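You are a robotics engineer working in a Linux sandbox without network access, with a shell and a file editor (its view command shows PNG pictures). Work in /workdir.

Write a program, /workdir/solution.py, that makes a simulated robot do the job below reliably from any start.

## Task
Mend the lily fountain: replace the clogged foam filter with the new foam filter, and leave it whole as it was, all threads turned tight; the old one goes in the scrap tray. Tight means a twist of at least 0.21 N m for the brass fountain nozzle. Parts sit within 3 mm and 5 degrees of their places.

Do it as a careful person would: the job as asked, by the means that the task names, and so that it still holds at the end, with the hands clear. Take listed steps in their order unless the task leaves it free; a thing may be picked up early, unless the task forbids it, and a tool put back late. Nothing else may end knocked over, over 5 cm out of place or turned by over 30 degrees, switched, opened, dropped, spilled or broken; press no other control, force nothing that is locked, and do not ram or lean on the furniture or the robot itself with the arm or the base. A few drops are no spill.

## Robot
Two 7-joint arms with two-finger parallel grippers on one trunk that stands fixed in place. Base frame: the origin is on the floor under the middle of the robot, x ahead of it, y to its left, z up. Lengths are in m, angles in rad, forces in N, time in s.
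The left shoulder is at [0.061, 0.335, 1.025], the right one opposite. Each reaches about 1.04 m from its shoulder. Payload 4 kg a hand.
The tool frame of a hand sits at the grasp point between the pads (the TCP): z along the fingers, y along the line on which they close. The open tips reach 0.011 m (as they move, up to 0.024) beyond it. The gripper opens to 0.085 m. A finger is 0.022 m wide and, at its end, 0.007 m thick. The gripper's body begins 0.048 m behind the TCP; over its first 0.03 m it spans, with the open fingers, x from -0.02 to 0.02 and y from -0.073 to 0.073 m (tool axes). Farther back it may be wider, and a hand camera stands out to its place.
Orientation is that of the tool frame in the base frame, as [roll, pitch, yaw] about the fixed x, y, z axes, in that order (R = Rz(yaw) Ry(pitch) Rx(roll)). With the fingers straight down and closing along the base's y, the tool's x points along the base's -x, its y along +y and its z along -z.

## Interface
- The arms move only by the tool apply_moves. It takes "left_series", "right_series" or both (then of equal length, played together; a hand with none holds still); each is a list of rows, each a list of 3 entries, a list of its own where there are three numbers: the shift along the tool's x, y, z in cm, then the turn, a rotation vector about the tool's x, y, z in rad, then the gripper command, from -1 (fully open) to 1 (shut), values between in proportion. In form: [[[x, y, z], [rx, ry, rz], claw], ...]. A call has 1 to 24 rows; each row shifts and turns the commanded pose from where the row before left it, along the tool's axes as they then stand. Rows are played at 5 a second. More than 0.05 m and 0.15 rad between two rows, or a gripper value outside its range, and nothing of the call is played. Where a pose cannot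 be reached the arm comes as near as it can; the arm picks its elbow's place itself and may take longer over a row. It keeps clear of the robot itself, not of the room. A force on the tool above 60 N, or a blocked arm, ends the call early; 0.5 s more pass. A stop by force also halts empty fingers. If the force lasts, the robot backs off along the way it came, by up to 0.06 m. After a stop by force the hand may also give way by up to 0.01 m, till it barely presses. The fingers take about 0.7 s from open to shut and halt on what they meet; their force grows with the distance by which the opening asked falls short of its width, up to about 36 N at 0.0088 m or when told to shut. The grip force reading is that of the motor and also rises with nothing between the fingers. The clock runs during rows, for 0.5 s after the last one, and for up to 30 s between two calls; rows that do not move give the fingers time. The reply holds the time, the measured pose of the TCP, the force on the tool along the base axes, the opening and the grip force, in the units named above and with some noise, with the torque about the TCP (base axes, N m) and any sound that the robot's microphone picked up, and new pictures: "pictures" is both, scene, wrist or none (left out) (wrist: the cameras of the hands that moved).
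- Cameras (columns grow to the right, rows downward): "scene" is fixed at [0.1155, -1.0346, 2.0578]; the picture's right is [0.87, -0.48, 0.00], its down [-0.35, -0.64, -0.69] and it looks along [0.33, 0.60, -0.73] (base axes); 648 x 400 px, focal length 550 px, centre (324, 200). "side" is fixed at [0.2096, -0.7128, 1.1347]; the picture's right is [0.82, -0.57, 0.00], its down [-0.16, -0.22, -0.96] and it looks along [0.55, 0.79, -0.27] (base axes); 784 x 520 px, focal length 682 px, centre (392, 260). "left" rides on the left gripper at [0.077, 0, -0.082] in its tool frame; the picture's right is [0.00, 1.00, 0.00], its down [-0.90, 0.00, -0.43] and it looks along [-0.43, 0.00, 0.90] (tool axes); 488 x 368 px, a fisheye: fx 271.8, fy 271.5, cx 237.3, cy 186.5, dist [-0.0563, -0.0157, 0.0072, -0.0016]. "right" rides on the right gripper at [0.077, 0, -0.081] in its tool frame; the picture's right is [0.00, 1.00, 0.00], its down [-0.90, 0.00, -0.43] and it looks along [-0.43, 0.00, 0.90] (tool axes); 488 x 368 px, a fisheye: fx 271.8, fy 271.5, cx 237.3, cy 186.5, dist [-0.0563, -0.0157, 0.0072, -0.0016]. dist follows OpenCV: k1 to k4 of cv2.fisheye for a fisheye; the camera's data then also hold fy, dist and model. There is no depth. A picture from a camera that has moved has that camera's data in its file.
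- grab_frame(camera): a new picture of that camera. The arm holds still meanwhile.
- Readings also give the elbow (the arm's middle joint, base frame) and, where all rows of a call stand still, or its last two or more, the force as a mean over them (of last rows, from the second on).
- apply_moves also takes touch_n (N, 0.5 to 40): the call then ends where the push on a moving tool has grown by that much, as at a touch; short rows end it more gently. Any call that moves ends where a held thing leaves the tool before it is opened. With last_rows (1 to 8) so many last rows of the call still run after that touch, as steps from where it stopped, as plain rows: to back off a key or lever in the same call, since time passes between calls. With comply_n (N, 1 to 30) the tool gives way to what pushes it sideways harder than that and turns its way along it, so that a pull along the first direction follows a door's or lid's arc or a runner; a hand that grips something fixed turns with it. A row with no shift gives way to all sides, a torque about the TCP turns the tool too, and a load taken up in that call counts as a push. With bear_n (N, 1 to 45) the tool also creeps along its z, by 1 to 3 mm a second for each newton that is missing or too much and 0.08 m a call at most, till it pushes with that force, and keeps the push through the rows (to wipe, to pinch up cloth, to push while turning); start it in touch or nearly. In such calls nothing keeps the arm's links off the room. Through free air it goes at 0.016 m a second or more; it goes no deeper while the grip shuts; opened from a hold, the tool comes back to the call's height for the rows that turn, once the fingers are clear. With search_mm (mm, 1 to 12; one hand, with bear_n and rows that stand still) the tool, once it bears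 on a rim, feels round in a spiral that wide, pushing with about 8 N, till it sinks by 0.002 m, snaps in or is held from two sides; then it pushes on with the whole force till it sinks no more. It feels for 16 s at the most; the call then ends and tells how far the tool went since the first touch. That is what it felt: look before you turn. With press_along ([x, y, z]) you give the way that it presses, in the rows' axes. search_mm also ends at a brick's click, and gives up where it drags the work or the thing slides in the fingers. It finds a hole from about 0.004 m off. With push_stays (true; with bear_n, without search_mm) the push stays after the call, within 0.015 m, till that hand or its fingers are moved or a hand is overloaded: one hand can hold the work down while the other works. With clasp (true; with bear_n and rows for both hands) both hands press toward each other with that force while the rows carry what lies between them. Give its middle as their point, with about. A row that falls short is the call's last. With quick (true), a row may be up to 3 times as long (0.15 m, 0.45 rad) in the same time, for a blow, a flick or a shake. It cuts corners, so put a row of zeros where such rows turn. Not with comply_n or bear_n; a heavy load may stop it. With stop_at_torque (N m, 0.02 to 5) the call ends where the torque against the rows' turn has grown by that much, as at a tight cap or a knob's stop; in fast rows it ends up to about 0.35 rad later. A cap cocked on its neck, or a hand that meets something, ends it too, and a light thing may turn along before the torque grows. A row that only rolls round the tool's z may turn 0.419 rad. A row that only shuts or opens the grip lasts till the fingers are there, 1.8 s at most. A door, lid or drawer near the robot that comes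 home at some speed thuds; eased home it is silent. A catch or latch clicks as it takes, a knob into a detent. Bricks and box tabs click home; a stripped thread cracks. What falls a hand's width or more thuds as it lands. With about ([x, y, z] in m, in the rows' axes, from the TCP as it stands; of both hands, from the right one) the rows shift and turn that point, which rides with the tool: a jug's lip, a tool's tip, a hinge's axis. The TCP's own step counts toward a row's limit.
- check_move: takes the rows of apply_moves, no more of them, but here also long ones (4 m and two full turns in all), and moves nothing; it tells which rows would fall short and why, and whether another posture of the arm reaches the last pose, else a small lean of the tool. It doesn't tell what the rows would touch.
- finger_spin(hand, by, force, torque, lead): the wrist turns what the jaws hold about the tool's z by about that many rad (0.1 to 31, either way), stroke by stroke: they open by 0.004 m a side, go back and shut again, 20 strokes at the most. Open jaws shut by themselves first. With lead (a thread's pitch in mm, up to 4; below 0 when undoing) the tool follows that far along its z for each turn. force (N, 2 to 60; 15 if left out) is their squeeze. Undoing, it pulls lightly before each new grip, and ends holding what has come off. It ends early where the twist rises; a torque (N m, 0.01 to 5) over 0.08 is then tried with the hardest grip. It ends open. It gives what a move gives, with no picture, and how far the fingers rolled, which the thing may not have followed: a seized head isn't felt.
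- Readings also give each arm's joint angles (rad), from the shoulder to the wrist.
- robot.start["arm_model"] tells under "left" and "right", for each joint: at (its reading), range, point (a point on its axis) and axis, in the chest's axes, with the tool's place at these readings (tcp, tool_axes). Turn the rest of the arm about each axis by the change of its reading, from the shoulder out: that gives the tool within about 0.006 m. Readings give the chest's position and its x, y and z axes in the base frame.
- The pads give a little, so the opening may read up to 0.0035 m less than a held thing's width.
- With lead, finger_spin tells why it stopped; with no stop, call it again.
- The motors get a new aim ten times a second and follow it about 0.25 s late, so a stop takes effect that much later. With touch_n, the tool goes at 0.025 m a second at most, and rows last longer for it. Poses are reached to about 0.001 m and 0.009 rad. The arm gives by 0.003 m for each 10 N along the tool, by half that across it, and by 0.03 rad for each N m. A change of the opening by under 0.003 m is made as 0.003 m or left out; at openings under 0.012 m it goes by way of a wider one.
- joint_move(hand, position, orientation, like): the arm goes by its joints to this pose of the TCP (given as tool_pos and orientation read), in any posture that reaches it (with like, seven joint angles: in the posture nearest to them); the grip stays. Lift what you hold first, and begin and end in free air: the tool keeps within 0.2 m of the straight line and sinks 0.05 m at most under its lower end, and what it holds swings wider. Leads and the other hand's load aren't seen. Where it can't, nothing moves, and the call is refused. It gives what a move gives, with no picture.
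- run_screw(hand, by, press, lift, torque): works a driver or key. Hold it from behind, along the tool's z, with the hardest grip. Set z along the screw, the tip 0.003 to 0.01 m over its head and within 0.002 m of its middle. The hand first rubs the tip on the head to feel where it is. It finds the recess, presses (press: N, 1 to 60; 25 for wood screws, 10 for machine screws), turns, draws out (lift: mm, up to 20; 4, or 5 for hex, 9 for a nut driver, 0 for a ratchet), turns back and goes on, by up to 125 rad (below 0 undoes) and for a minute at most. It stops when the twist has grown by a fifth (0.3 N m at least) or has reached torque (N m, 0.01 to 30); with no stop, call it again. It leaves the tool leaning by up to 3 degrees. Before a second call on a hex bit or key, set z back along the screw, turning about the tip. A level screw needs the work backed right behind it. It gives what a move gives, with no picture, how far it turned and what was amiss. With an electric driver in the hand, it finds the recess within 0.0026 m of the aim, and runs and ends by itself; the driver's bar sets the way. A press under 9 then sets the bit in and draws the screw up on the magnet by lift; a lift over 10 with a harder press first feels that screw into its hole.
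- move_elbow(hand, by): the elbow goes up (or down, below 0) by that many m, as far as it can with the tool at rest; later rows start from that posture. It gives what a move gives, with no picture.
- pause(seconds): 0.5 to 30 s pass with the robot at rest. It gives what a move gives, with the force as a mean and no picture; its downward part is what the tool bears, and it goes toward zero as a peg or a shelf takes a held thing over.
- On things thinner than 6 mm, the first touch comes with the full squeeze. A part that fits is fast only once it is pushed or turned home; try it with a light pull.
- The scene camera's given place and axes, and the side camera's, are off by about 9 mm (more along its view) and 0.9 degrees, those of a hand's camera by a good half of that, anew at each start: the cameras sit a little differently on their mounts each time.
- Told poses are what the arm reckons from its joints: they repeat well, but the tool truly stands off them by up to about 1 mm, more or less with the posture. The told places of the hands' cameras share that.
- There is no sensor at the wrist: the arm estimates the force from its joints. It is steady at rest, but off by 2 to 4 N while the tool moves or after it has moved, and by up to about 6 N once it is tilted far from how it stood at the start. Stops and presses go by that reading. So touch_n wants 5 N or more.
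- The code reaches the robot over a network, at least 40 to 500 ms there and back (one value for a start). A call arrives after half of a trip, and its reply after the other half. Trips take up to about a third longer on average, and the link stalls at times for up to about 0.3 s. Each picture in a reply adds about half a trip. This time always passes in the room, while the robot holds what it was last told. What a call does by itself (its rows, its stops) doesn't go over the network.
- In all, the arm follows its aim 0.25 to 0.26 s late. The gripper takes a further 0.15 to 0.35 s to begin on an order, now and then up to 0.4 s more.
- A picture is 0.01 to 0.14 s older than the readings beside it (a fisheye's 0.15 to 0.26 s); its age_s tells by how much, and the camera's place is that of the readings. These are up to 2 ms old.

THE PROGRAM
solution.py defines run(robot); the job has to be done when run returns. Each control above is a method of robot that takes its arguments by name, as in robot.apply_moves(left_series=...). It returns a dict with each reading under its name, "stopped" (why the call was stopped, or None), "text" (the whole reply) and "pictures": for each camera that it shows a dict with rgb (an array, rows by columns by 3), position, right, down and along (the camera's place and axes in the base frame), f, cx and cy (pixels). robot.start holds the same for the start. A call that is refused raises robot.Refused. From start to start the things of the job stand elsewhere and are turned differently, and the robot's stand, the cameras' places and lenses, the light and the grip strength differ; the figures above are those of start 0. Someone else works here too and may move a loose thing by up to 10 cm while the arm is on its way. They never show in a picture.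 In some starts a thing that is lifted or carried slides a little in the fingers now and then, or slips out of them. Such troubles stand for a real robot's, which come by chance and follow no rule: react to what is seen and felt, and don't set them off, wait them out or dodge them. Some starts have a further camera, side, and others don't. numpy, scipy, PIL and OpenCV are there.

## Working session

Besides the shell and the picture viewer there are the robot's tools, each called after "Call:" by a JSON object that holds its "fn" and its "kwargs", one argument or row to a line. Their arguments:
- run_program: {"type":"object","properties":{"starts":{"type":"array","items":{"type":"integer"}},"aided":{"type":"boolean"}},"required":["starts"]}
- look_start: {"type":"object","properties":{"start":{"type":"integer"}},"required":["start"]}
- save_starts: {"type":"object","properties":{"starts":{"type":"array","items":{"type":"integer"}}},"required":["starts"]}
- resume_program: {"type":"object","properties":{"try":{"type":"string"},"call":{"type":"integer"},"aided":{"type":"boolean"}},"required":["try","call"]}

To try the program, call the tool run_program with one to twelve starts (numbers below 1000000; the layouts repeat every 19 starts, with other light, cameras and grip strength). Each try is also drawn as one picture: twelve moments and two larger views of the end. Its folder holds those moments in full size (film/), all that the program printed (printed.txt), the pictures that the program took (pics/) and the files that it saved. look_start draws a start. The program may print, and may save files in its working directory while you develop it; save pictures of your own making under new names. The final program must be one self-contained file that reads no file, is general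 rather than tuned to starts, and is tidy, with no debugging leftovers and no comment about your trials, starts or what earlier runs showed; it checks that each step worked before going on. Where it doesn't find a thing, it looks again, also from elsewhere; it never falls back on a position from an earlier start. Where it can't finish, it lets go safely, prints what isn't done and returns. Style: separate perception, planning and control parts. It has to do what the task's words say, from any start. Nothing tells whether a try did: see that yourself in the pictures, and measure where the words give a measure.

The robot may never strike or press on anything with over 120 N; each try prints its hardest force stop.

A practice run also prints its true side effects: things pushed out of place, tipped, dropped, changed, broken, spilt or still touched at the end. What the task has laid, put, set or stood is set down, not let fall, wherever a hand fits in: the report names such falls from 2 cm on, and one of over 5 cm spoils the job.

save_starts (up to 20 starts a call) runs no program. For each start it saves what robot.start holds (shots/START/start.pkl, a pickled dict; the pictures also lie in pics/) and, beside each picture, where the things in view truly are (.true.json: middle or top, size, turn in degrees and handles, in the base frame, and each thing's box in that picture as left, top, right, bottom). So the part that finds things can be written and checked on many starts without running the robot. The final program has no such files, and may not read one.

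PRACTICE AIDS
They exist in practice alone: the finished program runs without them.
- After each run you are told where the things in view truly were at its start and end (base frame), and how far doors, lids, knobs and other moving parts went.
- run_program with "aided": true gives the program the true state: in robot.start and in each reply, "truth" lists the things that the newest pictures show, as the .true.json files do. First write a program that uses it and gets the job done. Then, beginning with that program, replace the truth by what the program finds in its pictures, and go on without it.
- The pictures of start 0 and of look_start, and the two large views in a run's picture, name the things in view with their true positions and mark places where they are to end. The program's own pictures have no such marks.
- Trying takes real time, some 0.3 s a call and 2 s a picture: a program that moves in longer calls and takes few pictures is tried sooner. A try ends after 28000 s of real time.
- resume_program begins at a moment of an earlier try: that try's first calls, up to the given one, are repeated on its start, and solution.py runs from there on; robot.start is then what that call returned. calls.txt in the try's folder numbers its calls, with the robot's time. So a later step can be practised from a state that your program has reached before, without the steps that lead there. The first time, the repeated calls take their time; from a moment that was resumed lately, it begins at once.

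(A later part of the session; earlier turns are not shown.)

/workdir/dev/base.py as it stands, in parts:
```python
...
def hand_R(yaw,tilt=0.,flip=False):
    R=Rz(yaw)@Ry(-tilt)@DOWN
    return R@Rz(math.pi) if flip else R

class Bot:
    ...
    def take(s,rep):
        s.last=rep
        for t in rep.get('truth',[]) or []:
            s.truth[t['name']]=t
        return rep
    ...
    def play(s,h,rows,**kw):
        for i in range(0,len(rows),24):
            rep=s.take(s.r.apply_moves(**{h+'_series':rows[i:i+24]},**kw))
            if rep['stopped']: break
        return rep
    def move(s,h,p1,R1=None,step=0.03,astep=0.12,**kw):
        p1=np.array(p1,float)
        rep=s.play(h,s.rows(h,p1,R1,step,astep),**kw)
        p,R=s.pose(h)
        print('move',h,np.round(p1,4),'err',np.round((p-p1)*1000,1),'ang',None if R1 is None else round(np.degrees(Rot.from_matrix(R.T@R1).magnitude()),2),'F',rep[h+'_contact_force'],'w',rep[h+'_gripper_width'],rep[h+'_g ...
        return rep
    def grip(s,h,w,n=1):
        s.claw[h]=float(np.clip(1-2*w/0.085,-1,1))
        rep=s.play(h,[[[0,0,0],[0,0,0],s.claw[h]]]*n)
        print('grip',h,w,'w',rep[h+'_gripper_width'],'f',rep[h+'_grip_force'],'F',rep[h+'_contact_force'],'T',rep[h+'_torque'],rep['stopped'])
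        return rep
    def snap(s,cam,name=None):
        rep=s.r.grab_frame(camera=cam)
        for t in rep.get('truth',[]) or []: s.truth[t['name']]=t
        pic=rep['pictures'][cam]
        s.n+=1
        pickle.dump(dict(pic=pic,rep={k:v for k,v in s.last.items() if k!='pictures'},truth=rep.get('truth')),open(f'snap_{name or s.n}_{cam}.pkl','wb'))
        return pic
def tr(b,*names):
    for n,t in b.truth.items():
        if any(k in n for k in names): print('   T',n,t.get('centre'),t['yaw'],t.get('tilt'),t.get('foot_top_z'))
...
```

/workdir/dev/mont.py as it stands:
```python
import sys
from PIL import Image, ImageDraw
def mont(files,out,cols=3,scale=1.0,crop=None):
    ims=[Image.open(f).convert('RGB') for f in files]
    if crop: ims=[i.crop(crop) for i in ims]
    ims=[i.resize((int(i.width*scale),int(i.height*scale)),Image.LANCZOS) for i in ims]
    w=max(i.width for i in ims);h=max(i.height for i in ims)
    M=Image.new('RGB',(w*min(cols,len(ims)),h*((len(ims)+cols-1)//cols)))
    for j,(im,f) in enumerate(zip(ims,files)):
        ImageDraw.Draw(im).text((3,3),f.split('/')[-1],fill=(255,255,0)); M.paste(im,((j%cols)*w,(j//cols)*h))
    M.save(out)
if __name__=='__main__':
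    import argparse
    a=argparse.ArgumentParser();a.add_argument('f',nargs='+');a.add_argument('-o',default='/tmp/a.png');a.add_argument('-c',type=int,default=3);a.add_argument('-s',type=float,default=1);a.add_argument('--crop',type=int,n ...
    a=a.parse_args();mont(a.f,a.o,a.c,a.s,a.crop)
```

```bash
cd /workdir; cat runs/005*/printed.txt | cut -c1-200; ls runs/005*/pics | grep png | tr '\n' ' '
```

```text
move left [ 0.6232 -0.029   0.9527] err [ 0.  -0.1 -0.5] ang 0.16 F [0.0, -0.5, -2.9] w 0.0275 28.0 stop None q [0.651, 1.014, 0.349, 0.525, -0.284, 1.637, -2.485]
move left [0.5  0.1  0.95] err [-1.   1.   1.1] ang 0.0 F [0.9, -1.3, -1.0] w 0.0275 28.3 stop None q [0.723, 0.536, 0.38, 1.478, -0.195, 1.171, -2.318]
move left [0.5   0.1   0.775] err [ 0.6 -0.8  0. ] ang 0.0 F [-1.5, -0.4, -1.0] w 0.0275 28.1 stop None q [0.679, 0.792, 0.309, 1.665, -0.311, 0.742, -2.231]
move left [0.5   0.1   0.755] err [ 0.5 -0.4  9.2] ang 0.0 F [-0.7, 0.5, -0.4] w 0.0275 28.3 stop stopped in row 6 (left hand): the force on the tool changed by as much as was asked; the commanded pos
['time_s: 172.1', 'left_tool_pos: [0.5005, 0.0996, 0.7642]', 'left_orientation: [3.138, -0.012, 2.005]', 'left_contact_force: [-0.7, 0.5, -0.4]', 'left_torque: [0.1, 0.11, 0.07]', 'left_gripper_width:
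grip left 0.05 w 0.05 f 0.1 F [-0.5, 0.3, -0.5] T [0.09, 0.12, 0.07] None
   T brass fountain nozzle [0.5, 0.099, 0.757] -147.0 0 [0.74, 0.774]
move left [0.5  0.1  0.98] err [0.4 0.4 0.5] ang 0.11 F [-0.7, -0.1, -1.4] w 0.05 0.1 stop None q [0.74, 0.515, 0.414, 1.421, -0.197, 1.255, -2.318]
move left [0.5  0.1  0.98] err [ 0.4 -0.1 -0.7] ang 0.12 F [-0.2, -0.4, -2.2] w 0.05 0.0 stop None q [0.813, 0.527, 0.546, 1.433, -0.278, 1.258, -2.81]
move left [ 0.623 -0.029  0.97 ] err [-0.7  0.6  0. ] ang 0.36 F [-0.8, 0.1, -0.5] w 0.05 0.1 stop None q [0.667, 1.016, 0.489, 0.478, -0.417, 1.698, -3.014]
grip left 0.05 w 0.05 f 0.0 F [-0.4, -0.3, -0.7] T [-0.05, -0.17, -0.1] None
move left [ 0.6185 -0.0261  0.95  ] err [-0.1  0.3  0.8] ang 0.29 F [-0.8, -0.4, 0.7] w 0.05 0.0 stop None q [0.808, 0.553, 0.361, 1.749, -0.991, 0.225, -2.227]
move left [ 0.6185 -0.0261  0.899 ] err [ 0.5 -0.4 -0.8] ang 0.26 F [-1.8, -0.6, 0.9] w 0.05 0.0 stop None q [0.527, 0.634, -0.049, 1.785, -1.087, -0.016, -2.032]
grip left 0.02 w 0.0275 f 28.0 F [-0.9, -0.1, 0.5] T [-0.19, -0.11, 0.02] None
move left [ 0.6185 -0.0261  0.96  ] err [-1.1 -0.6  0.5] ang 0.26 F [-1.4, -0.1, -0.6] w 0.0275 28.1 stop None q [0.843, 0.545, 0.417, 1.737, -0.984, 0.269, -2.25]
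   T small lily dish [0.621, -0.029, 0.941] -83.0 0 [0.921, 0.961]
move left [0.7155 0.1729 0.96  ] err [0.3 0.3 0.2] ang 0.14 F [-0.8, -0.3, 0.1] w 0.0275 28.2 stop None q [0.267, 0.586, 0.274, 1.628, -1.112, 0.525, -1.773]
move left [0.7155 0.1729 0.79  ] err [1.  0.6 0.4] ang 0.56 F [-0.6, 0.2, 0.7] w 0.0275 28.1 stop None q [0.138, 0.883, 0.07, 1.733, -1.983, 0.386, -0.791]
move left [0.7155 0.1729 0.776 ] err [0.2 0.4 2.8] ang 0.17 F [-1.7, 0.8, 2.8] w 0.0275 27.7 stop stopped in row 4 (left hand): the force on the tool changed by as much as was asked; the commanded pos
['time_s: 197.2', 'left_tool_pos: [0.7157, 0.1733, 0.7788]', 'left_orientation: [3.142, 0.733, 2.567]', 'left_contact_force: [-1.7, 0.8, 2.8]', 'left_torque: [-0.21, 0.09, 0.23]', 'left_gripper_width:
grip left 0.05 w 0.0496 f 0.0 F [-1.8, 0.9, 2.5] T [-0.21, 0.07, 0.22] None
   T small lily dish [0.719, 0.171, 0.76] -82.0 0 [0.74, 0.78]
move left [0.7155 0.1729 0.95  ] err [-0.2 -0.4  0.5] ang 0.12 F [-1.4, 1.4, -0.6] w 0.0496 0.2 stop None q [0.241, 0.597, 0.23, 1.642, -1.129, 0.49, -1.744]
grip left 0.05 w 0.0496 f 0.0 F [-1.4, 1.6, -0.5] T [-0.21, -0.35, -0.2] None
move left [ 0.6185 -0.0261  0.95  ] err [0.8 0.9 0.9] ang 0.3 F [0.2, 0.5, 1.0] w 0.0496 0.0 stop None q [0.829, 0.559, 0.396, 1.745, -1.03, 0.243, -2.201]
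move left [ 0.6185 -0.0261  0.854 ] err [-0.5 -1.8 -0.6] ang 0.39 F [-1.5, 0.3, 0.5] w 0.0496 0.0 stop None q [0.321, 0.757, -0.367, 1.805, -0.979, -0.234, -2.026]
grip left 0.02 w 0.0275 f 27.8 F [2.5, 1.6, 1.3] T [-0.05, -0.04, 0.1] None
move left [ 0.6185 -0.0261  0.96  ] err [-1.3 -1.2 -0.5] ang 0.37 F [-1.1, 0.6, -2.0] w 0.0275 28.6 stop None q [0.873, 0.552, 0.464, 1.737, -1.04, 0.291, -2.203]
   T large lily dish [0.621, -0.03, 0.942] -84.0 0 [0.919, 0.964]
move left [0.5655 0.2229 0.96  ] err [0.7 0.1 0.9] ang 0.42 F [-0.3, 0.3, -0.3] w 0.0275 28.7 stop None q [0.14, 0.298, 0.195, 2.122, -1.398, 0.45, -1.302]
move left [0.5655 0.2229 0.79  ] err [ 0.1 -0.3 -0.2] ang 0.38 F [-0.1, 0.2, -0.2] w 0.0275 28.0 stop None q [0.225, 0.77, 0.33, 2.255, -2.283, 0.771, -0.394]
move left [0.5655 0.2229 0.776 ] err [ 0.5 -0.   4.2] ang 0.22 F [0.3, 0.0, 0.9] w 0.0275 28.4 stop stopped in row 4 (left hand): the force on the tool changed by as much as was asked; the commanded p
['time_s: 219.8', 'left_tool_pos: [0.566, 0.2229, 0.7802]', 'left_orientation: [3.138, 0.731, 2.562]', 'left_contact_force: [0.3, 0.0, 0.9]', 'left_torque: [-0.28, 0.01, 0.23]', 'left_gripper_width: 0
grip left 0.05 w 0.05 f 0.1 F [0.1, -0.4, 0.4] T [-0.26, -0.04, 0.25] None
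   T large lily dish [0.571, 0.22, 0.762] -83.0 0 [0.74, 0.785]
move left [0.5655 0.2229 0.95  ] err [0.3 1.1 0. ] ang 0.25 F [0.0, 1.0, 1.2] w 0.05 0.0 stop None q [0.131, 0.321, 0.19, 2.142, -1.494, 0.45, -1.199]
grip left 0.05 w 0.05 f 0.1 F [-0.6, 0.9, 0.8] T [0.03, 0.04, -0.1] None
move left [ 0.6185 -0.0261  0.95  ] err [ 0.8 -0.4 -0.2] ang 0.3 F [-0.7, 0.8, 1.9] w 0.05 0.0 stop None q [0.86, 0.567, 0.445, 1.742, -1.075, 0.269, -2.171]
move left [ 0.6185 -0.0261  0.814 ] err [ 0.2 -0.1  0.8] ang 0.18 F [-0.8, 1.0, 4.1] w 0.05 0.5 stop None q [0.237, 0.874, -0.503, 1.813, -0.871, -0.374, -2.051]
grip left 0.02 w 0.0315 f 35.7 F [-1.3, 0.9, 5.1] T [-0.08, -0.06, 0.15] None
move left [ 0.6185 -0.0261  0.978 ] err [ 0.3 -0.3 -2.6] ang 0.47 F [-1.3, -0.5, -0.4] w 0.0315 35.5 stop None q [0.93, 0.543, 0.557, 1.717, -1.018, 0.353, -2.238]
   T pump cover [0.623, -0.029, 0.944] -84.0 0 [0.914, 0.973]
move left [0.5455 0.3829 0.978 ] err [-1.1 -0.4 -0.4] ang 0.19 F [-1.0, -0.8, -0.5] w 0.0315 35.8 stop None q [-0.087, 0.321, 0.51, 2.047, -1.197, 0.876, -1.168]
move left [0.5455 0.3829 0.808 ] err [ 0.9 -0.1 -0.5] ang 0.19 F [-0.3, -0.9, 0.1] w 0.0315 35.5 stop None q [-0.195, 0.742, 0.405, 2.187, -1.784, 0.895, -0.457]
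move left [0.5455 0.3829 0.794 ] err [ 0.7 -0.   6.9] ang 0.3 F [-1.5, -0.4, 1.6] w 0.0315 36.0 stop stopped in row 4 (left hand): the force on the tool changed by as much as was asked; the commanded 
['time_s: 245.4', 'left_tool_pos: [0.5462, 0.3829, 0.8009]', 'left_orientation: [-3.14, 0.735, 2.569]', 'left_contact_force: [-1.5, -0.4, 1.6]', 'left_torque: [0.06, -0.04, 0.3]', 'left_gripper_width:
grip left 0.05 w 0.0504 f 0.2 F [-1.3, -0.5, 1.4] T [0.05, -0.06, 0.29] None
   T pump cover [0.55, 0.38, 0.769] -78.0 0 [0.74, 0.798]
move left [0.5455 0.3829 0.95  ] err [-0.7 -1.2  0.1] ang 0.25 F [-0.4, -1.0, -0.1] w 0.0504 0.1 stop None q [-0.122, 0.374, 0.471, 2.089, -1.293, 0.845, -1.044]
move left [ 0.623 -0.029  0.97 ] err [-1.1  0.2  0.2] ang 0.22 F [-1.5, -0.4, -0.6] w 0.0504 0.1 stop None q [0.728, 1.026, 0.731, 0.511, -0.611, 1.71, -2.958]
   T fountain basin [0.623, -0.029, 0.826] -83.0 0 [0.74, 0.911]
   T new foam filter [0.694, 0.31, 0.752] -90.0 0 [0.74, 0.764]
   T pump cover [0.55, 0.38, 0.769] -78.0 0 [0.74, 0.798]
   T large lily dish [0.571, 0.22, 0.762] -83.0 0 [0.74, 0.785]
   T small lily dish [0.719, 0.171, 0.76] -82.0 0 [0.74, 0.78]
   T brass fountain nozzle [0.5, 0.099, 0.757] -147.0 0 [0.74, 0.774]
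   T scrap None -58.0 None None
   T scrap tray [0.722, -0.259, 0.751] -58.0 0 [0.74, 0.762]
   T lily fountain leaflet [0.99, 0.02, 0.873] -79.0 0 [0.74, 1.005]
   T clogged foam filter [0.623, -0.029, 0.768] -83.0 0 [0.756, 0.78]
052_left.png 054_left.png 055_side.png 061_side.png 065_left.png 066_side.png 070_left.png 072_left.png 073_side.png 075_left.png 077_left.png 078_side.png 082_left.png 085_left.png 086_side.png 091_left.png 093_left.png 094_side.png 096_left.png 098_left.png 099_side.png 103_left.png 106_left.png 107_side.png 111_left.png 114_left.png 115_side.png 117_left.png 119_left.png 120_side.png 123_left.png 127_left.png 128_side.png 131_left.png 132_side.png 
```

```bash
cd /workdir; P=runs/005_start0/pics; python3 dev/mont.py $P/{054,065,075,077,082,096,098,103,111,117,119,131}_left.png -s 1 -c 4; python3 dev/mont.py $P/{055,078,099,115,120,132}_side.png -s 1.4 -c 3 --crop 60 130 470 440 -o /tmp/b.png
```

```text
(no output)
```

View /tmp/a.png

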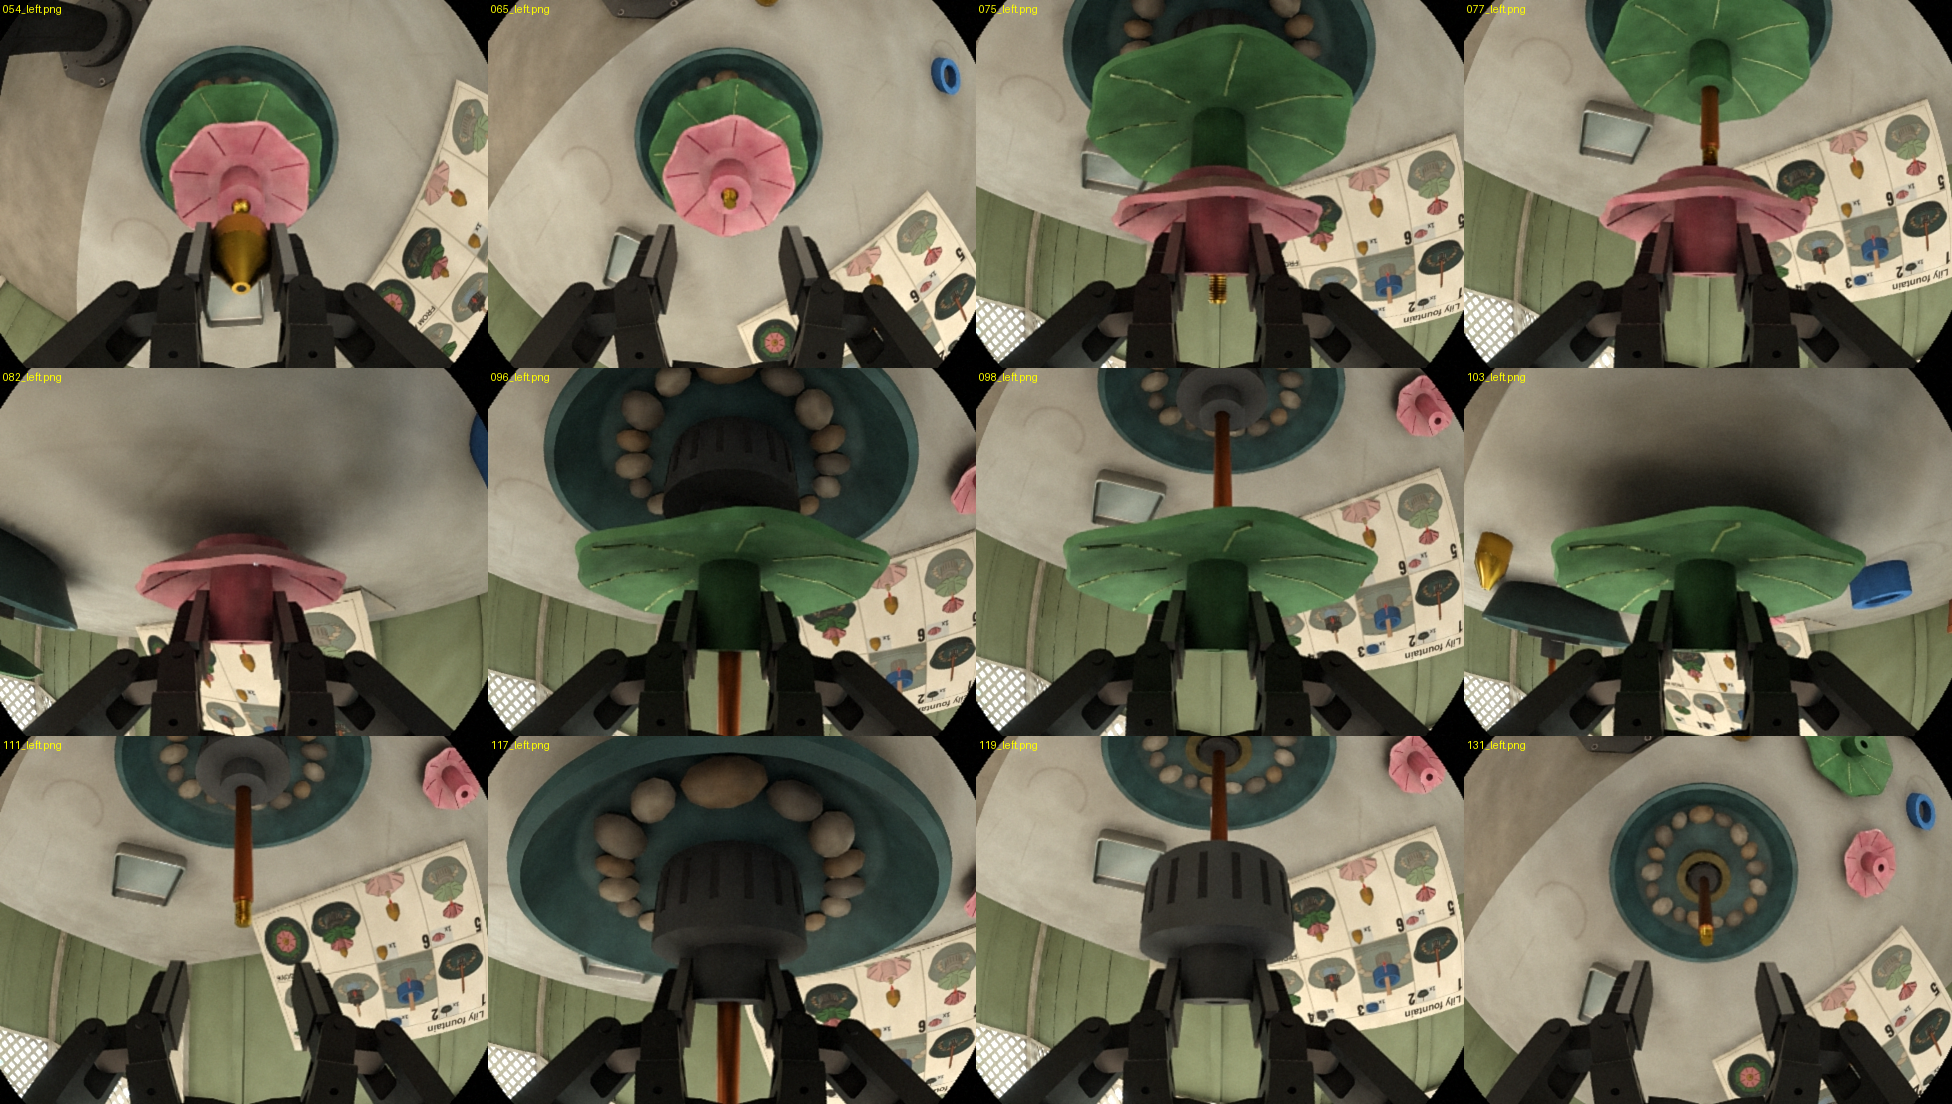

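View /tmp/b.png

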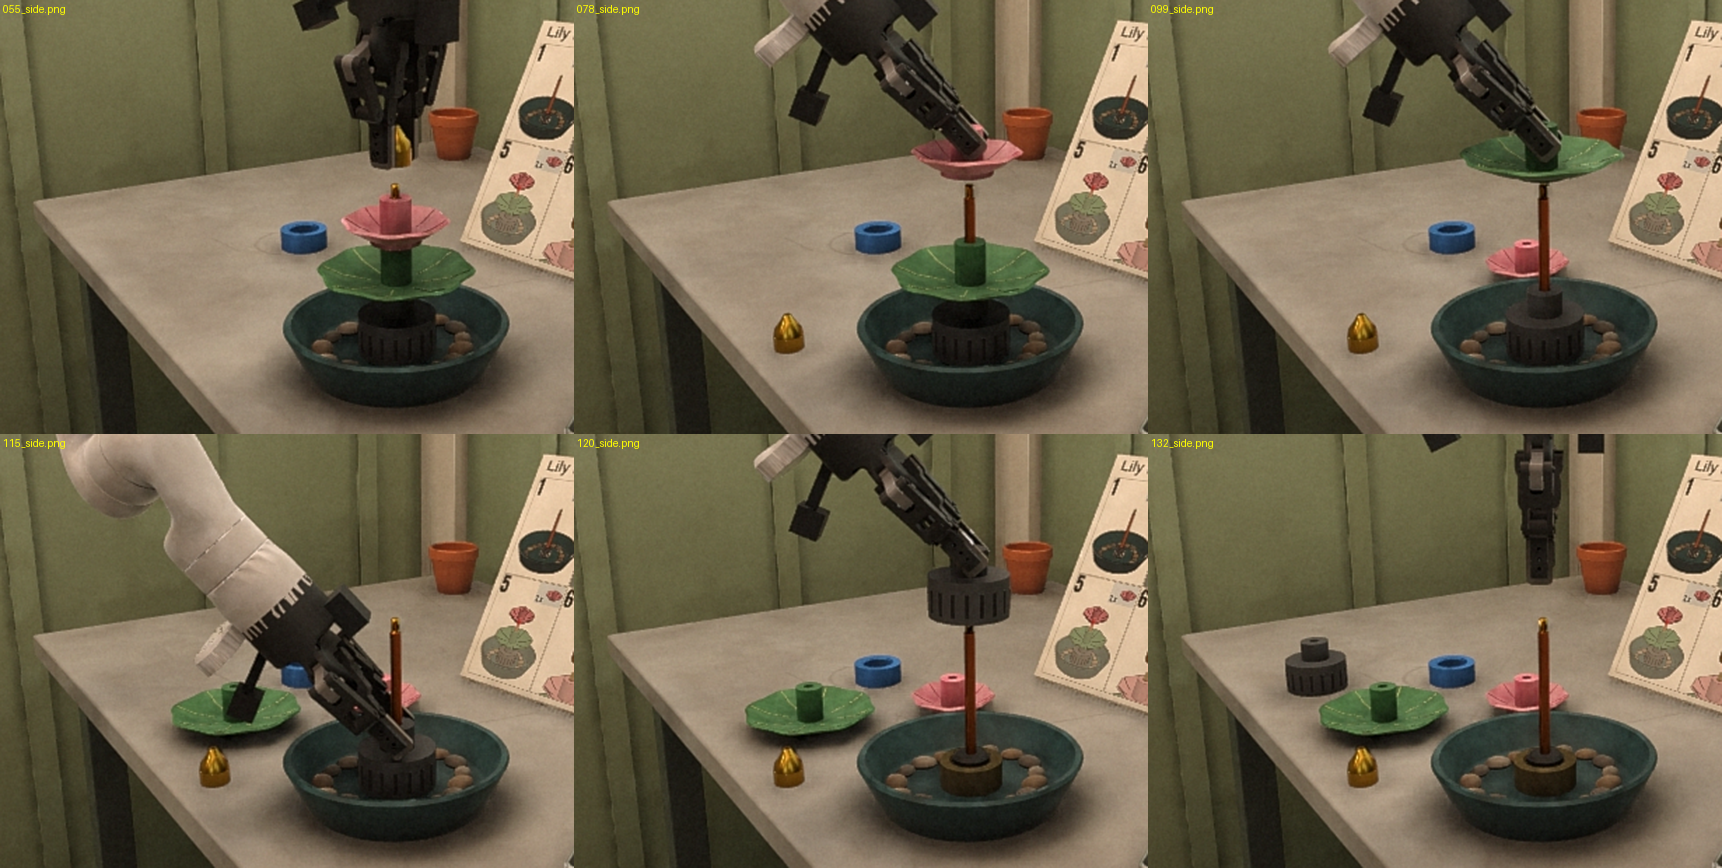

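```bash
cd /workdir; cat > dev/top.py <<'EOF'
import pickle,numpy as np,cv2
outs=[]
s_=400
for i in range(19):
    s=pickle.load(open(f'shots/{i}/start.pkl','rb'))
    xs=np.arange(1.2,0.2,-1/s_);ys=np.arange(0.75,-0.45,-1/s_)
    Y,X=np.meshgrid(ys,xs);P=np.dstack([X,Y,np.full_like(X,0.74)])
    acc=None
    for cam in ['left','right','scene']:
        p=s['pictures'][cam]
        W=P-p['position'];x,y,z=W@p['right'],W@p['down'],W@p['along']
        if 'dist' in p:
            r=np.hypot(x,y);t=np.arctan2(r,z);k=p['dist'];d=t*(1+k[0]*t**2+k[1]*t**4+k[2]*t**6+k[3]*t**8)
            u=p['cx']+p['f']*d*x/r;v=p['cy']+p['fy']*d*y/r
        else: u=p['cx']+p['f']*x/z;v=p['cy']+p['f']*y/z
        im=cv2.remap(p['rgb'],u.astype('f4'),v.astype('f4'),cv2.INTER_LINEAR)
        if acc is None: acc=im
        else:
            m=acc.max(2)<70; acc[m]=im[m]
    im=acc
    for x in np.arange(0.2,1.2,0.2):
        k=int((1.2-x)*s_);cv2.line(im,(0,k),(2000,k),(0,255,255),1);cv2.putText(im,'%.1f'%x,(2,k-2),0,0.4,(255,0,0),1)
    for y in np.arange(-0.4,0.7,0.2):
        k=int((0.75-y)*s_);cv2.line(im,(k,0),(k,2000),(0,255,255),1);cv2.putText(im,'%.1f'%y,(k+2,12),0,0.4,(255,0,0),1)
    cv2.putText(im,str(i),(440,390),0,0.8,(255,255,0),2)
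    outs.append(im)
outs.append(outs[0]*0)
cv2.imwrite('/tmp/a.png',np.vstack([np.hstack(outs[k:k+4]) for k in range(0,20,4)])[...,::-1])
EOF
python3 dev/top.py
```

```text
(no output)
```

View /tmp/a.png

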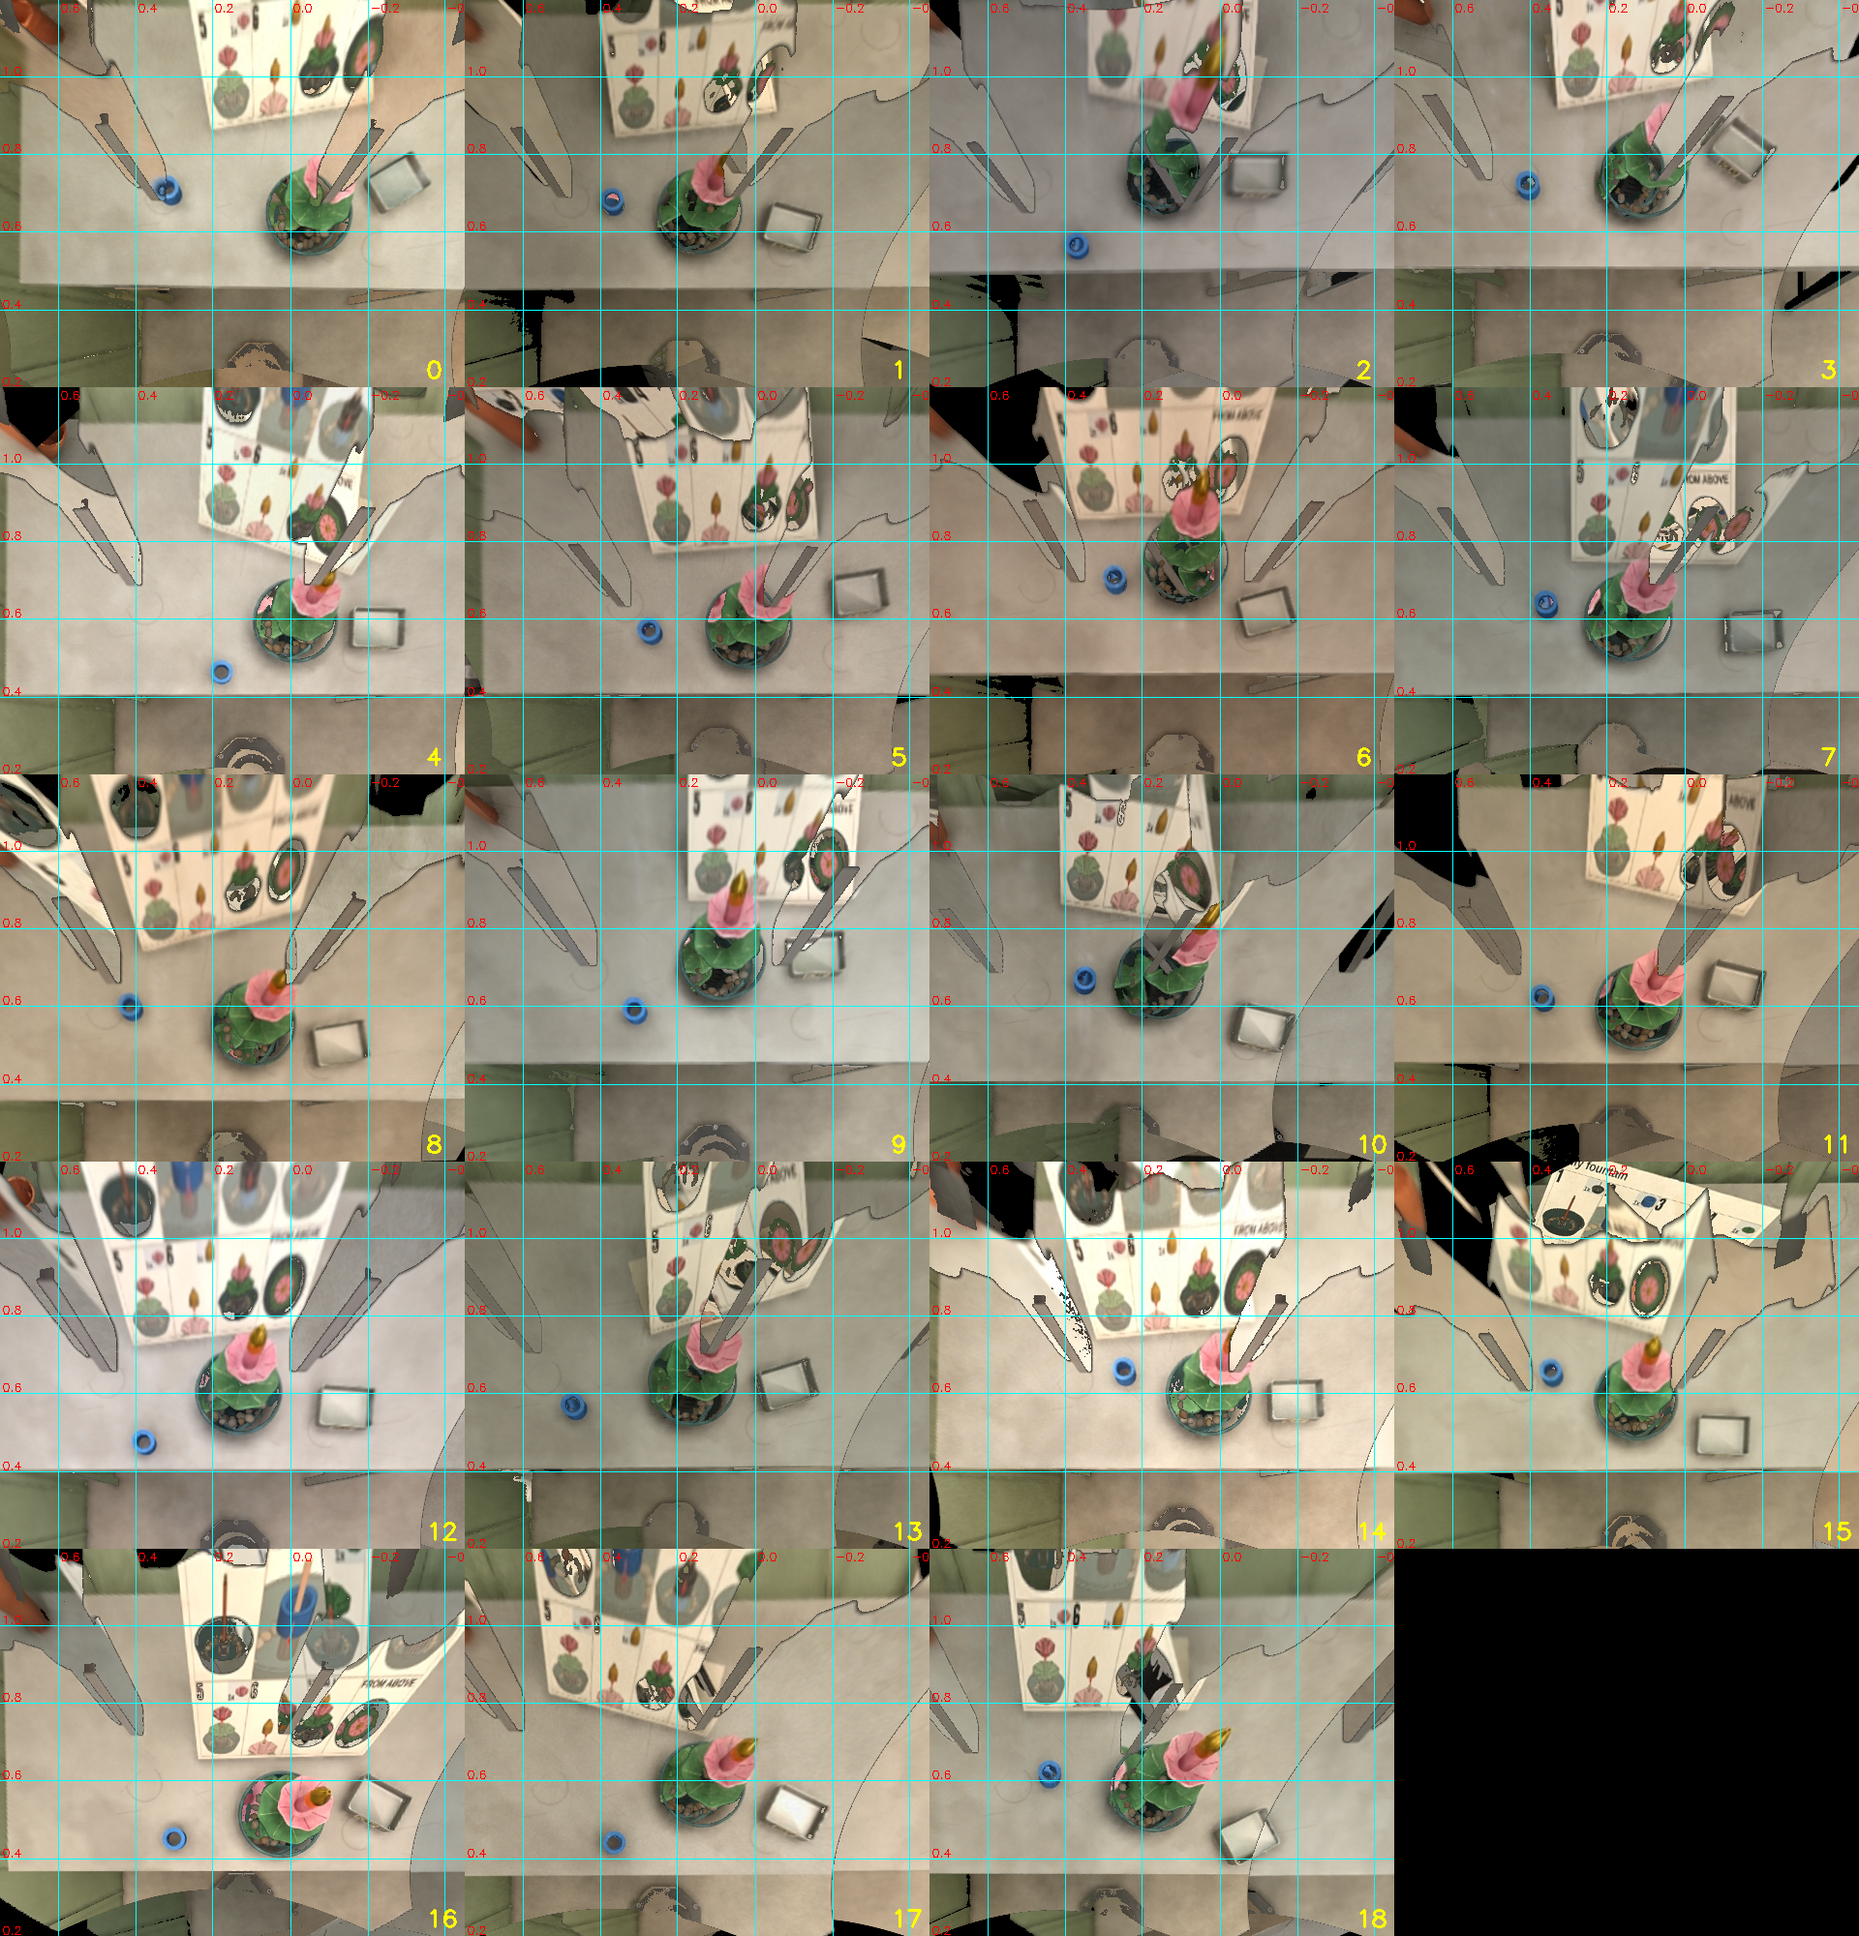

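```bash
cd /workdir; tail -1 runs/005_start0/calls.txt; python3 - <<'EOF'
s=open('/workdir/dev/base.py').read()
s=s.replace("rep['stopped'],'q',rep[h+'_joint angles'])","(rep['stopped'] or '')[:60])")
open('/workdir/dev/base.py','w').write(s)
EOF
cat > dev/e5.py <<'EOF'
def run(robot):
    b=Bot(robot); h='left'; t0=time.time()
    c=np.array([0.623,-0.029])
    b.claw['left']=1-2*0.05/0.085
    az=math.atan2(c[1]-0.335,c[0]-0.061)
    T=0.76; RT=hand_R(az,T); ax=RT[:,2]
    def at(xy,z): return np.array([xy[0],xy[1],z])-0.008*ax
    b.grip(h,0.068)
    b.move(h,at(c,0.95),RT)
    # settling and small steps
    for k in range(3):
        r=b.take(robot.pause(seconds=0.5)); print('pause',r['left_tool_pos'],r['left_orientation'],r['left_contact_force'])
    for k in range(8):
        r=b.play(h,[[[0,0.04*(1 if k<4 else -1),0],[0,0,0],b.claw[h]]]); print('step',r['left_tool_pos'],r['left_orientation'],r['left_contact_force'])
    b.move(h,at(c,0.83),RT,step=0.02,touch_n=8); b.snap(h)
    b.move(h,at(c,0.776),RT,step=0.01,touch_n=8); b.snap(h); b.snap('side')
    for w in (0.056,0.052,0.048): b.grip(h,w)
    b.snap(h)
    b.move(h,at(c,0.94),RT,step=0.015); b.snap(h); b.snap('side'); tr(b,'clog')
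    t=np.array([0.722,-0.259]); R2=hand_R(az+0.1,T)
    b.move(h,at(t,0.94),R2); b.move(h,at(t,0.78),R2); b.snap(h)
    b.move(h,at(t,0.758),R2,step=0.003,touch_n=5); b.grip(h,0.068); b.snap(h); b.snap('side'); tr(b,'clog','tray')
    b.move(h,at(t,0.96),R2)
    f=np.array([0.694,0.31])
    b.move(h,at(f,0.96),RT); R3=hand_R(0,T); ax=R3[:,2]
    b.move(h,at(f,0.86),hand_R(0.3,T)); b.snap(h)
    R3=hand_R(0.15,T); ax=R3[:,2]
    b.move(h,at(f,0.86),R3); b.move(h,at(f,0.762),R3,step=0.015,touch_n=6); b.snap(h);  b.snap('side')
    b.grip(h,0.050); b.snap(h)
    b.move(h,at(f,0.96),R3); ax=RT[:,2]
    b.move(h,at(c,0.96),RT); b.snap(h); tr(b,'new')
    b.move(h,at(c,0.82),RT,step=0.02);b.snap(h)
    b.move(h,at(c,0.774),RT,step=0.004,touch_n=5); b.snap(h); tr(b,'new')
    b.grip(h,0.068); b.snap(h); b.snap('side'); tr(b,'new')
    b.move(h,at(c,0.96),RT); b.snap(h)
    print('real',time.time()-t0)
EOF
cat dev/base.py dev/e5.py > solution.py
```

```text
114 252.8 s grab_frame
```

Call:
{"fn": "resume_program", "kwargs": {
  "try": "005_start0",
  "call": 114,
  "aided": true
}}

```text
start 0: the program ran to its end; ended at 326 s after 54 calls; force stops 0; side effects: none; picture: runs/006_start0/film.png
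truly, at the start (base frame, m): fountain basin middle [0.623, -0.029, 0.826], turned -83.0 degrees; new foam filter middle [0.694, 0.31, 0.752], turned -90.0 degrees; pump cover middle [0.623, -0.029, 0.785], turned -83.0 degrees; large lily dish middle [0.623, -0.029, 0.836], turned -83.0 degrees; small lily dish middle [0.623, -0.029, 0.879], turned -83.0 degrees; brass fountain nozzle middle [0.623, -0.029, 0.916], turned -83.0 degrees; scrap top [0.722, -0.259, 0.744], turned -58.0 degrees
truly, at the end (base frame, m): fountain basin middle [0.623, -0.029, 0.826], turned -83.0 degrees; new foam filter middle [0.694, 0.31, 0.752], turned -90.0 degrees; pump cover middle [0.623, -0.028, 0.785], turned -78.0 degrees; large lily dish middle [0.571, 0.221, 0.762], turned -80.0 degrees; small lily dish middle [0.719, 0.171, 0.76], turned -82.0 degrees; brass fountain nozzle middle [0.5, 0.099, 0.757], turned -147.0 degrees; scrap top [0.722, -0.26, 0.744], turned -58.0 degrees; scrap tray middle [0.722, -0.26, 0.751], turned -58.0 degrees; lily fountain leaflet middle [0.99, 0.02, 0.873], turned -79.0 degrees
1.2 -0.5  0.2] ang 0.3 F [0.8, 1.0, 2.5] w 0.0685 1.7 stop 
grip left 0.056 w 0.0685 f 32.9 F [0.3, 0.7, 1.8] T [-0.06, 0.17, 0.15] None
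grip left 0.052 w 0.0685 f 32.8 F [0.1, 0.7, 1.6] T [-0.09, 0.18, 0.16] None
grip left 0.048 w 0.0685 f 32.7 F [0.2, 0.9, 1.8] T [-0.08, 0.2, 0.15] None
move left [ 0.6184 -0.026   0.9458] err [-0.2  0.8 -1.3] ang 0.27 F [0.1, 0.0, 0.4] w 0.0685 32.7 stop 
   T clogged foam filter [0.623, -0.029, 0.768] -83.0 0 [0.756, 0.78]
move left [ 0.7174 -0.256   0.9458] err [ 0.3 -0.2  1.6] ang 0.58 F [-1.2, 0.0, -0.1] w 0.0685 32.7 stop 
move left [ 0.7174 -0.256   0.7858] err [-0.7  0.2 -0.9] ang 0.23 F [-0.6, 1.0, 0.8] w 0.0685 32.7 stop 
move left [ 0.7174 -0.256   0.7638] err [0.1 0.2 6.1] ang 0.37 F [1.1, 0.2, 1.5] w 0.0685 32.8 stop stopped in row 8 (left hand): the force on the tool changed 
grip left 0.068 w 0.0685 f 1.3 F [-0.7, 0.4, 2.0] T [-0.14, 0.11, -0.1] None
   T scrap tray [0.722, -0.26, 0.751] -58.0 0 [0.74, 0.762]
   T clogged foam filter [0.623, -0.029, 0.768] -83.0 0 [0.756, 0.78]
move left [ 0.7174 -0.256   0.9658] err [-1.4 -1.  -6.5] ang 0.35 F [0.9, 0.4, -0.6] w 0.0685 1.1 stop 
move left [0.6894 0.313  0.9658] err [ 1.3 -0.6  1.7] ang 0.51 F [-2.1, 0.4, 0.4] w 0.0685 1.3 stop 
move left [0.6885 0.31   0.8658] err [-0.5  0.5 -0.3] ang 0.35 F [-1.6, 1.3, -0.4] w 0.0685 1.8 stop 
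move left [0.6886 0.3092 0.8658] err [ 0.3  0.6 -0.3] ang 0.44 F [-1.1, 0.8, -1.4] w 0.0685 1.4 stop 
move left [0.6886 0.3092 0.7678] err [-0.3 -0.8  0. ] ang 0.17 F [-2.2, 1.0, 0.8] w 0.0685 1.5 stop 
grip left 0.05 w 0.0685 f 33.2 F [-0.9, 0.6, 1.0] T [-0.22, 0.03, 0.0] None
move left [0.6886 0.3092 0.9658] err [0.1 0.  0.9] ang 0.26 F [-1.7, 1.1, -0.1] w 0.0685 32.7 stop 
move left [ 0.6184 -0.026   0.9658] err [ 0.6 -0.5 -1.1] ang 0.42 F [-0.9, 0.6, 0.0] w 0.0685 33.3 stop 
   T new foam filter [0.694, 0.31, 0.752] -90.0 0 [0.74, 0.764]
move left [ 0.6184 -0.026   0.8258] err [ 0.5  0.  -0.7] ang 0.49 F [1.7, -0.1, 1.6] w 0.0685 32.6 stop 
move left [ 0.6184 -0.026   0.7798] err [ 0.7  0.  10.1] ang 0.21 F [0.4, -1.1, 0.3] w 0.0685 33.1 stop stopped in row 12 (left hand): the force on the tool changed
   T new foam filter [0.694, 0.31, 0.752] -90.0 0 [0.74, 0.764]
grip left 0.068 w 0.0689 f 0.2 F [-0.4, 0.2, 0.6] T [-0.17, -0.19, 0.0] None
   T new foam filter [0.694, 0.31, 0.752] -90.0 0 [0.74, 0.764]
move left [ 0.6184 -0.026   0.9658] err [-0.6  0.  -0.1] ang 0.26 F [-0.7, 1.2, 0.5] w 0.0685 0.2 stop 
real 128.5016884803772
```

```bash
cd /workdir; cat runs/006*/printed.txt | cut -c1-170; P=runs/006_start0/pics; python3 dev/mont.py $(ls $P/*_left.png | tail -n 14 | head -12) -s 0.9 -c 4; ls $P/*png | xargs -n1 basename | tr '\n' ' '
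```

```text
grip left 0.068 w 0.068 f 0.2 F [-1.7, 1.2, -1.3] T [-0.21, -0.37, -0.01] None
move left [ 0.6184 -0.026   0.9558] err [-0.4 -0.3 -1.3] ang 0.23 F [-1.4, -0.9, 0.6] w 0.068 0.2 stop 
pause [0.618, -0.0264, 0.9547] [-3.138, 0.757, 2.569] [-1.5, -1.1, 0.8]
pause [0.618, -0.0263, 0.9546] [-3.138, 0.757, 2.569] [-1.4, -1.1, 0.6]
pause [0.618, -0.0264, 0.9546] [-3.138, 0.757, 2.569] [-1.6, -1.2, 0.7]
step [0.618, -0.0263, 0.9546] [-3.138, 0.757, 2.569] [-1.4, -1.2, 0.7]
step [0.6186, -0.025, 0.9546] [-3.138, 0.757, 2.569] [-2.0, -1.3, 0.5]
step [0.6185, -0.0252, 0.9547] [-3.138, 0.757, 2.569] [-2.1, -1.4, 0.4]
step [0.6185, -0.0252, 0.9546] [-3.138, 0.757, 2.569] [-1.9, -1.2, 0.3]
step [0.6185, -0.0252, 0.9547] [-3.138, 0.757, 2.569] [-2.0, -1.3, 0.3]
step [0.6185, -0.0252, 0.9547] [-3.138, 0.757, 2.569] [-1.9, -1.3, 0.4]
step [0.6185, -0.0252, 0.9547] [-3.138, 0.757, 2.569] [-1.9, -1.3, 0.4]
step [0.618, -0.0264, 0.9549] [-3.138, 0.757, 2.569] [-1.3, -0.3, 0.8]
move left [ 0.6184 -0.026   0.8358] err [-0.4  0.5  0.1] ang 0.24 F [-1.6, 0.6, 1.2] w 0.068 0.1 stop 
move left [ 0.6184 -0.026   0.7818] err [ 1.2 -0.5  0.2] ang 0.3 F [0.8, 1.0, 2.5] w 0.0685 1.7 stop 
grip left 0.056 w 0.0685 f 32.9 F [0.3, 0.7, 1.8] T [-0.06, 0.17, 0.15] None
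grip left 0.052 w 0.0685 f 32.8 F [0.1, 0.7, 1.6] T [-0.09, 0.18, 0.16] None
grip left 0.048 w 0.0685 f 32.7 F [0.2, 0.9, 1.8] T [-0.08, 0.2, 0.15] None
move left [ 0.6184 -0.026   0.9458] err [-0.2  0.8 -1.3] ang 0.27 F [0.1, 0.0, 0.4] w 0.0685 32.7 stop 
   T clogged foam filter [0.623, -0.029, 0.768] -83.0 0 [0.756, 0.78]
move left [ 0.7174 -0.256   0.9458] err [ 0.3 -0.2  1.6] ang 0.58 F [-1.2, 0.0, -0.1] w 0.0685 32.7 stop 
move left [ 0.7174 -0.256   0.7858] err [-0.7  0.2 -0.9] ang 0.23 F [-0.6, 1.0, 0.8] w 0.0685 32.7 stop 
move left [ 0.7174 -0.256   0.7638] err [0.1 0.2 6.1] ang 0.37 F [1.1, 0.2, 1.5] w 0.0685 32.8 stop stopped in row 8 (left hand): the force on the tool changed 
grip left 0.068 w 0.0685 f 1.3 F [-0.7, 0.4, 2.0] T [-0.14, 0.11, -0.1] None
   T scrap tray [0.722, -0.26, 0.751] -58.0 0 [0.74, 0.762]
   T clogged foam filter [0.623, -0.029, 0.768] -83.0 0 [0.756, 0.78]
move left [ 0.7174 -0.256   0.9658] err [-1.4 -1.  -6.5] ang 0.35 F [0.9, 0.4, -0.6] w 0.0685 1.1 stop 
move left [0.6894 0.313  0.9658] err [ 1.3 -0.6  1.7] ang 0.51 F [-2.1, 0.4, 0.4] w 0.0685 1.3 stop 
move left [0.6885 0.31   0.8658] err [-0.5  0.5 -0.3] ang 0.35 F [-1.6, 1.3, -0.4] w 0.0685 1.8 stop 
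move left [0.6886 0.3092 0.8658] err [ 0.3  0.6 -0.3] ang 0.44 F [-1.1, 0.8, -1.4] w 0.0685 1.4 stop 
move left [0.6886 0.3092 0.7678] err [-0.3 -0.8  0. ] ang 0.17 F [-2.2, 1.0, 0.8] w 0.0685 1.5 stop 
grip left 0.05 w 0.0685 f 33.2 F [-0.9, 0.6, 1.0] T [-0.22, 0.03, 0.0] None
move left [0.6886 0.3092 0.9658] err [0.1 0.  0.9] ang 0.26 F [-1.7, 1.1, -0.1] w 0.0685 32.7 stop 
move left [ 0.6184 -0.026   0.9658] err [ 0.6 -0.5 -1.1] ang 0.42 F [-0.9, 0.6, 0.0] w 0.0685 33.3 stop 
   T new foam filter [0.694, 0.31, 0.752] -90.0 0 [0.74, 0.764]
move left [ 0.6184 -0.026   0.8258] err [ 0.5  0.  -0.7] ang 0.49 F [1.7, -0.1, 1.6] w 0.0685 32.6 stop 
move left [ 0.6184 -0.026   0.7798] err [ 0.7  0.  10.1] ang 0.21 F [0.4, -1.1, 0.3] w 0.0685 33.1 stop stopped in row 12 (left hand): the force on the tool changed
   T new foam filter [0.694, 0.31, 0.752] -90.0 0 [0.74, 0.764]
grip left 0.068 w 0.0689 f 0.2 F [-0.4, 0.2, 0.6] T [-0.17, -0.19, 0.0] None
   T new foam filter [0.694, 0.31, 0.752] -90.0 0 [0.74, 0.764]
move left [ 0.6184 -0.026   0.9658] err [-0.6  0.  -0.1] ang 0.26 F [-0.7, 1.2, 0.5] w 0.0685 0.2 stop 
real 128.5016884803772
134_side.png 150_left.png 153_left.png 154_side.png 158_left.png 160_left.png 161_side.png 164_left.png 168_left.png 169_side.png 173_left.png 177_left.png 178_side.png 180_left.png 183_left.png 185_left.png 187_left.png 189_left.png 190_side.png 193_left.png 
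```

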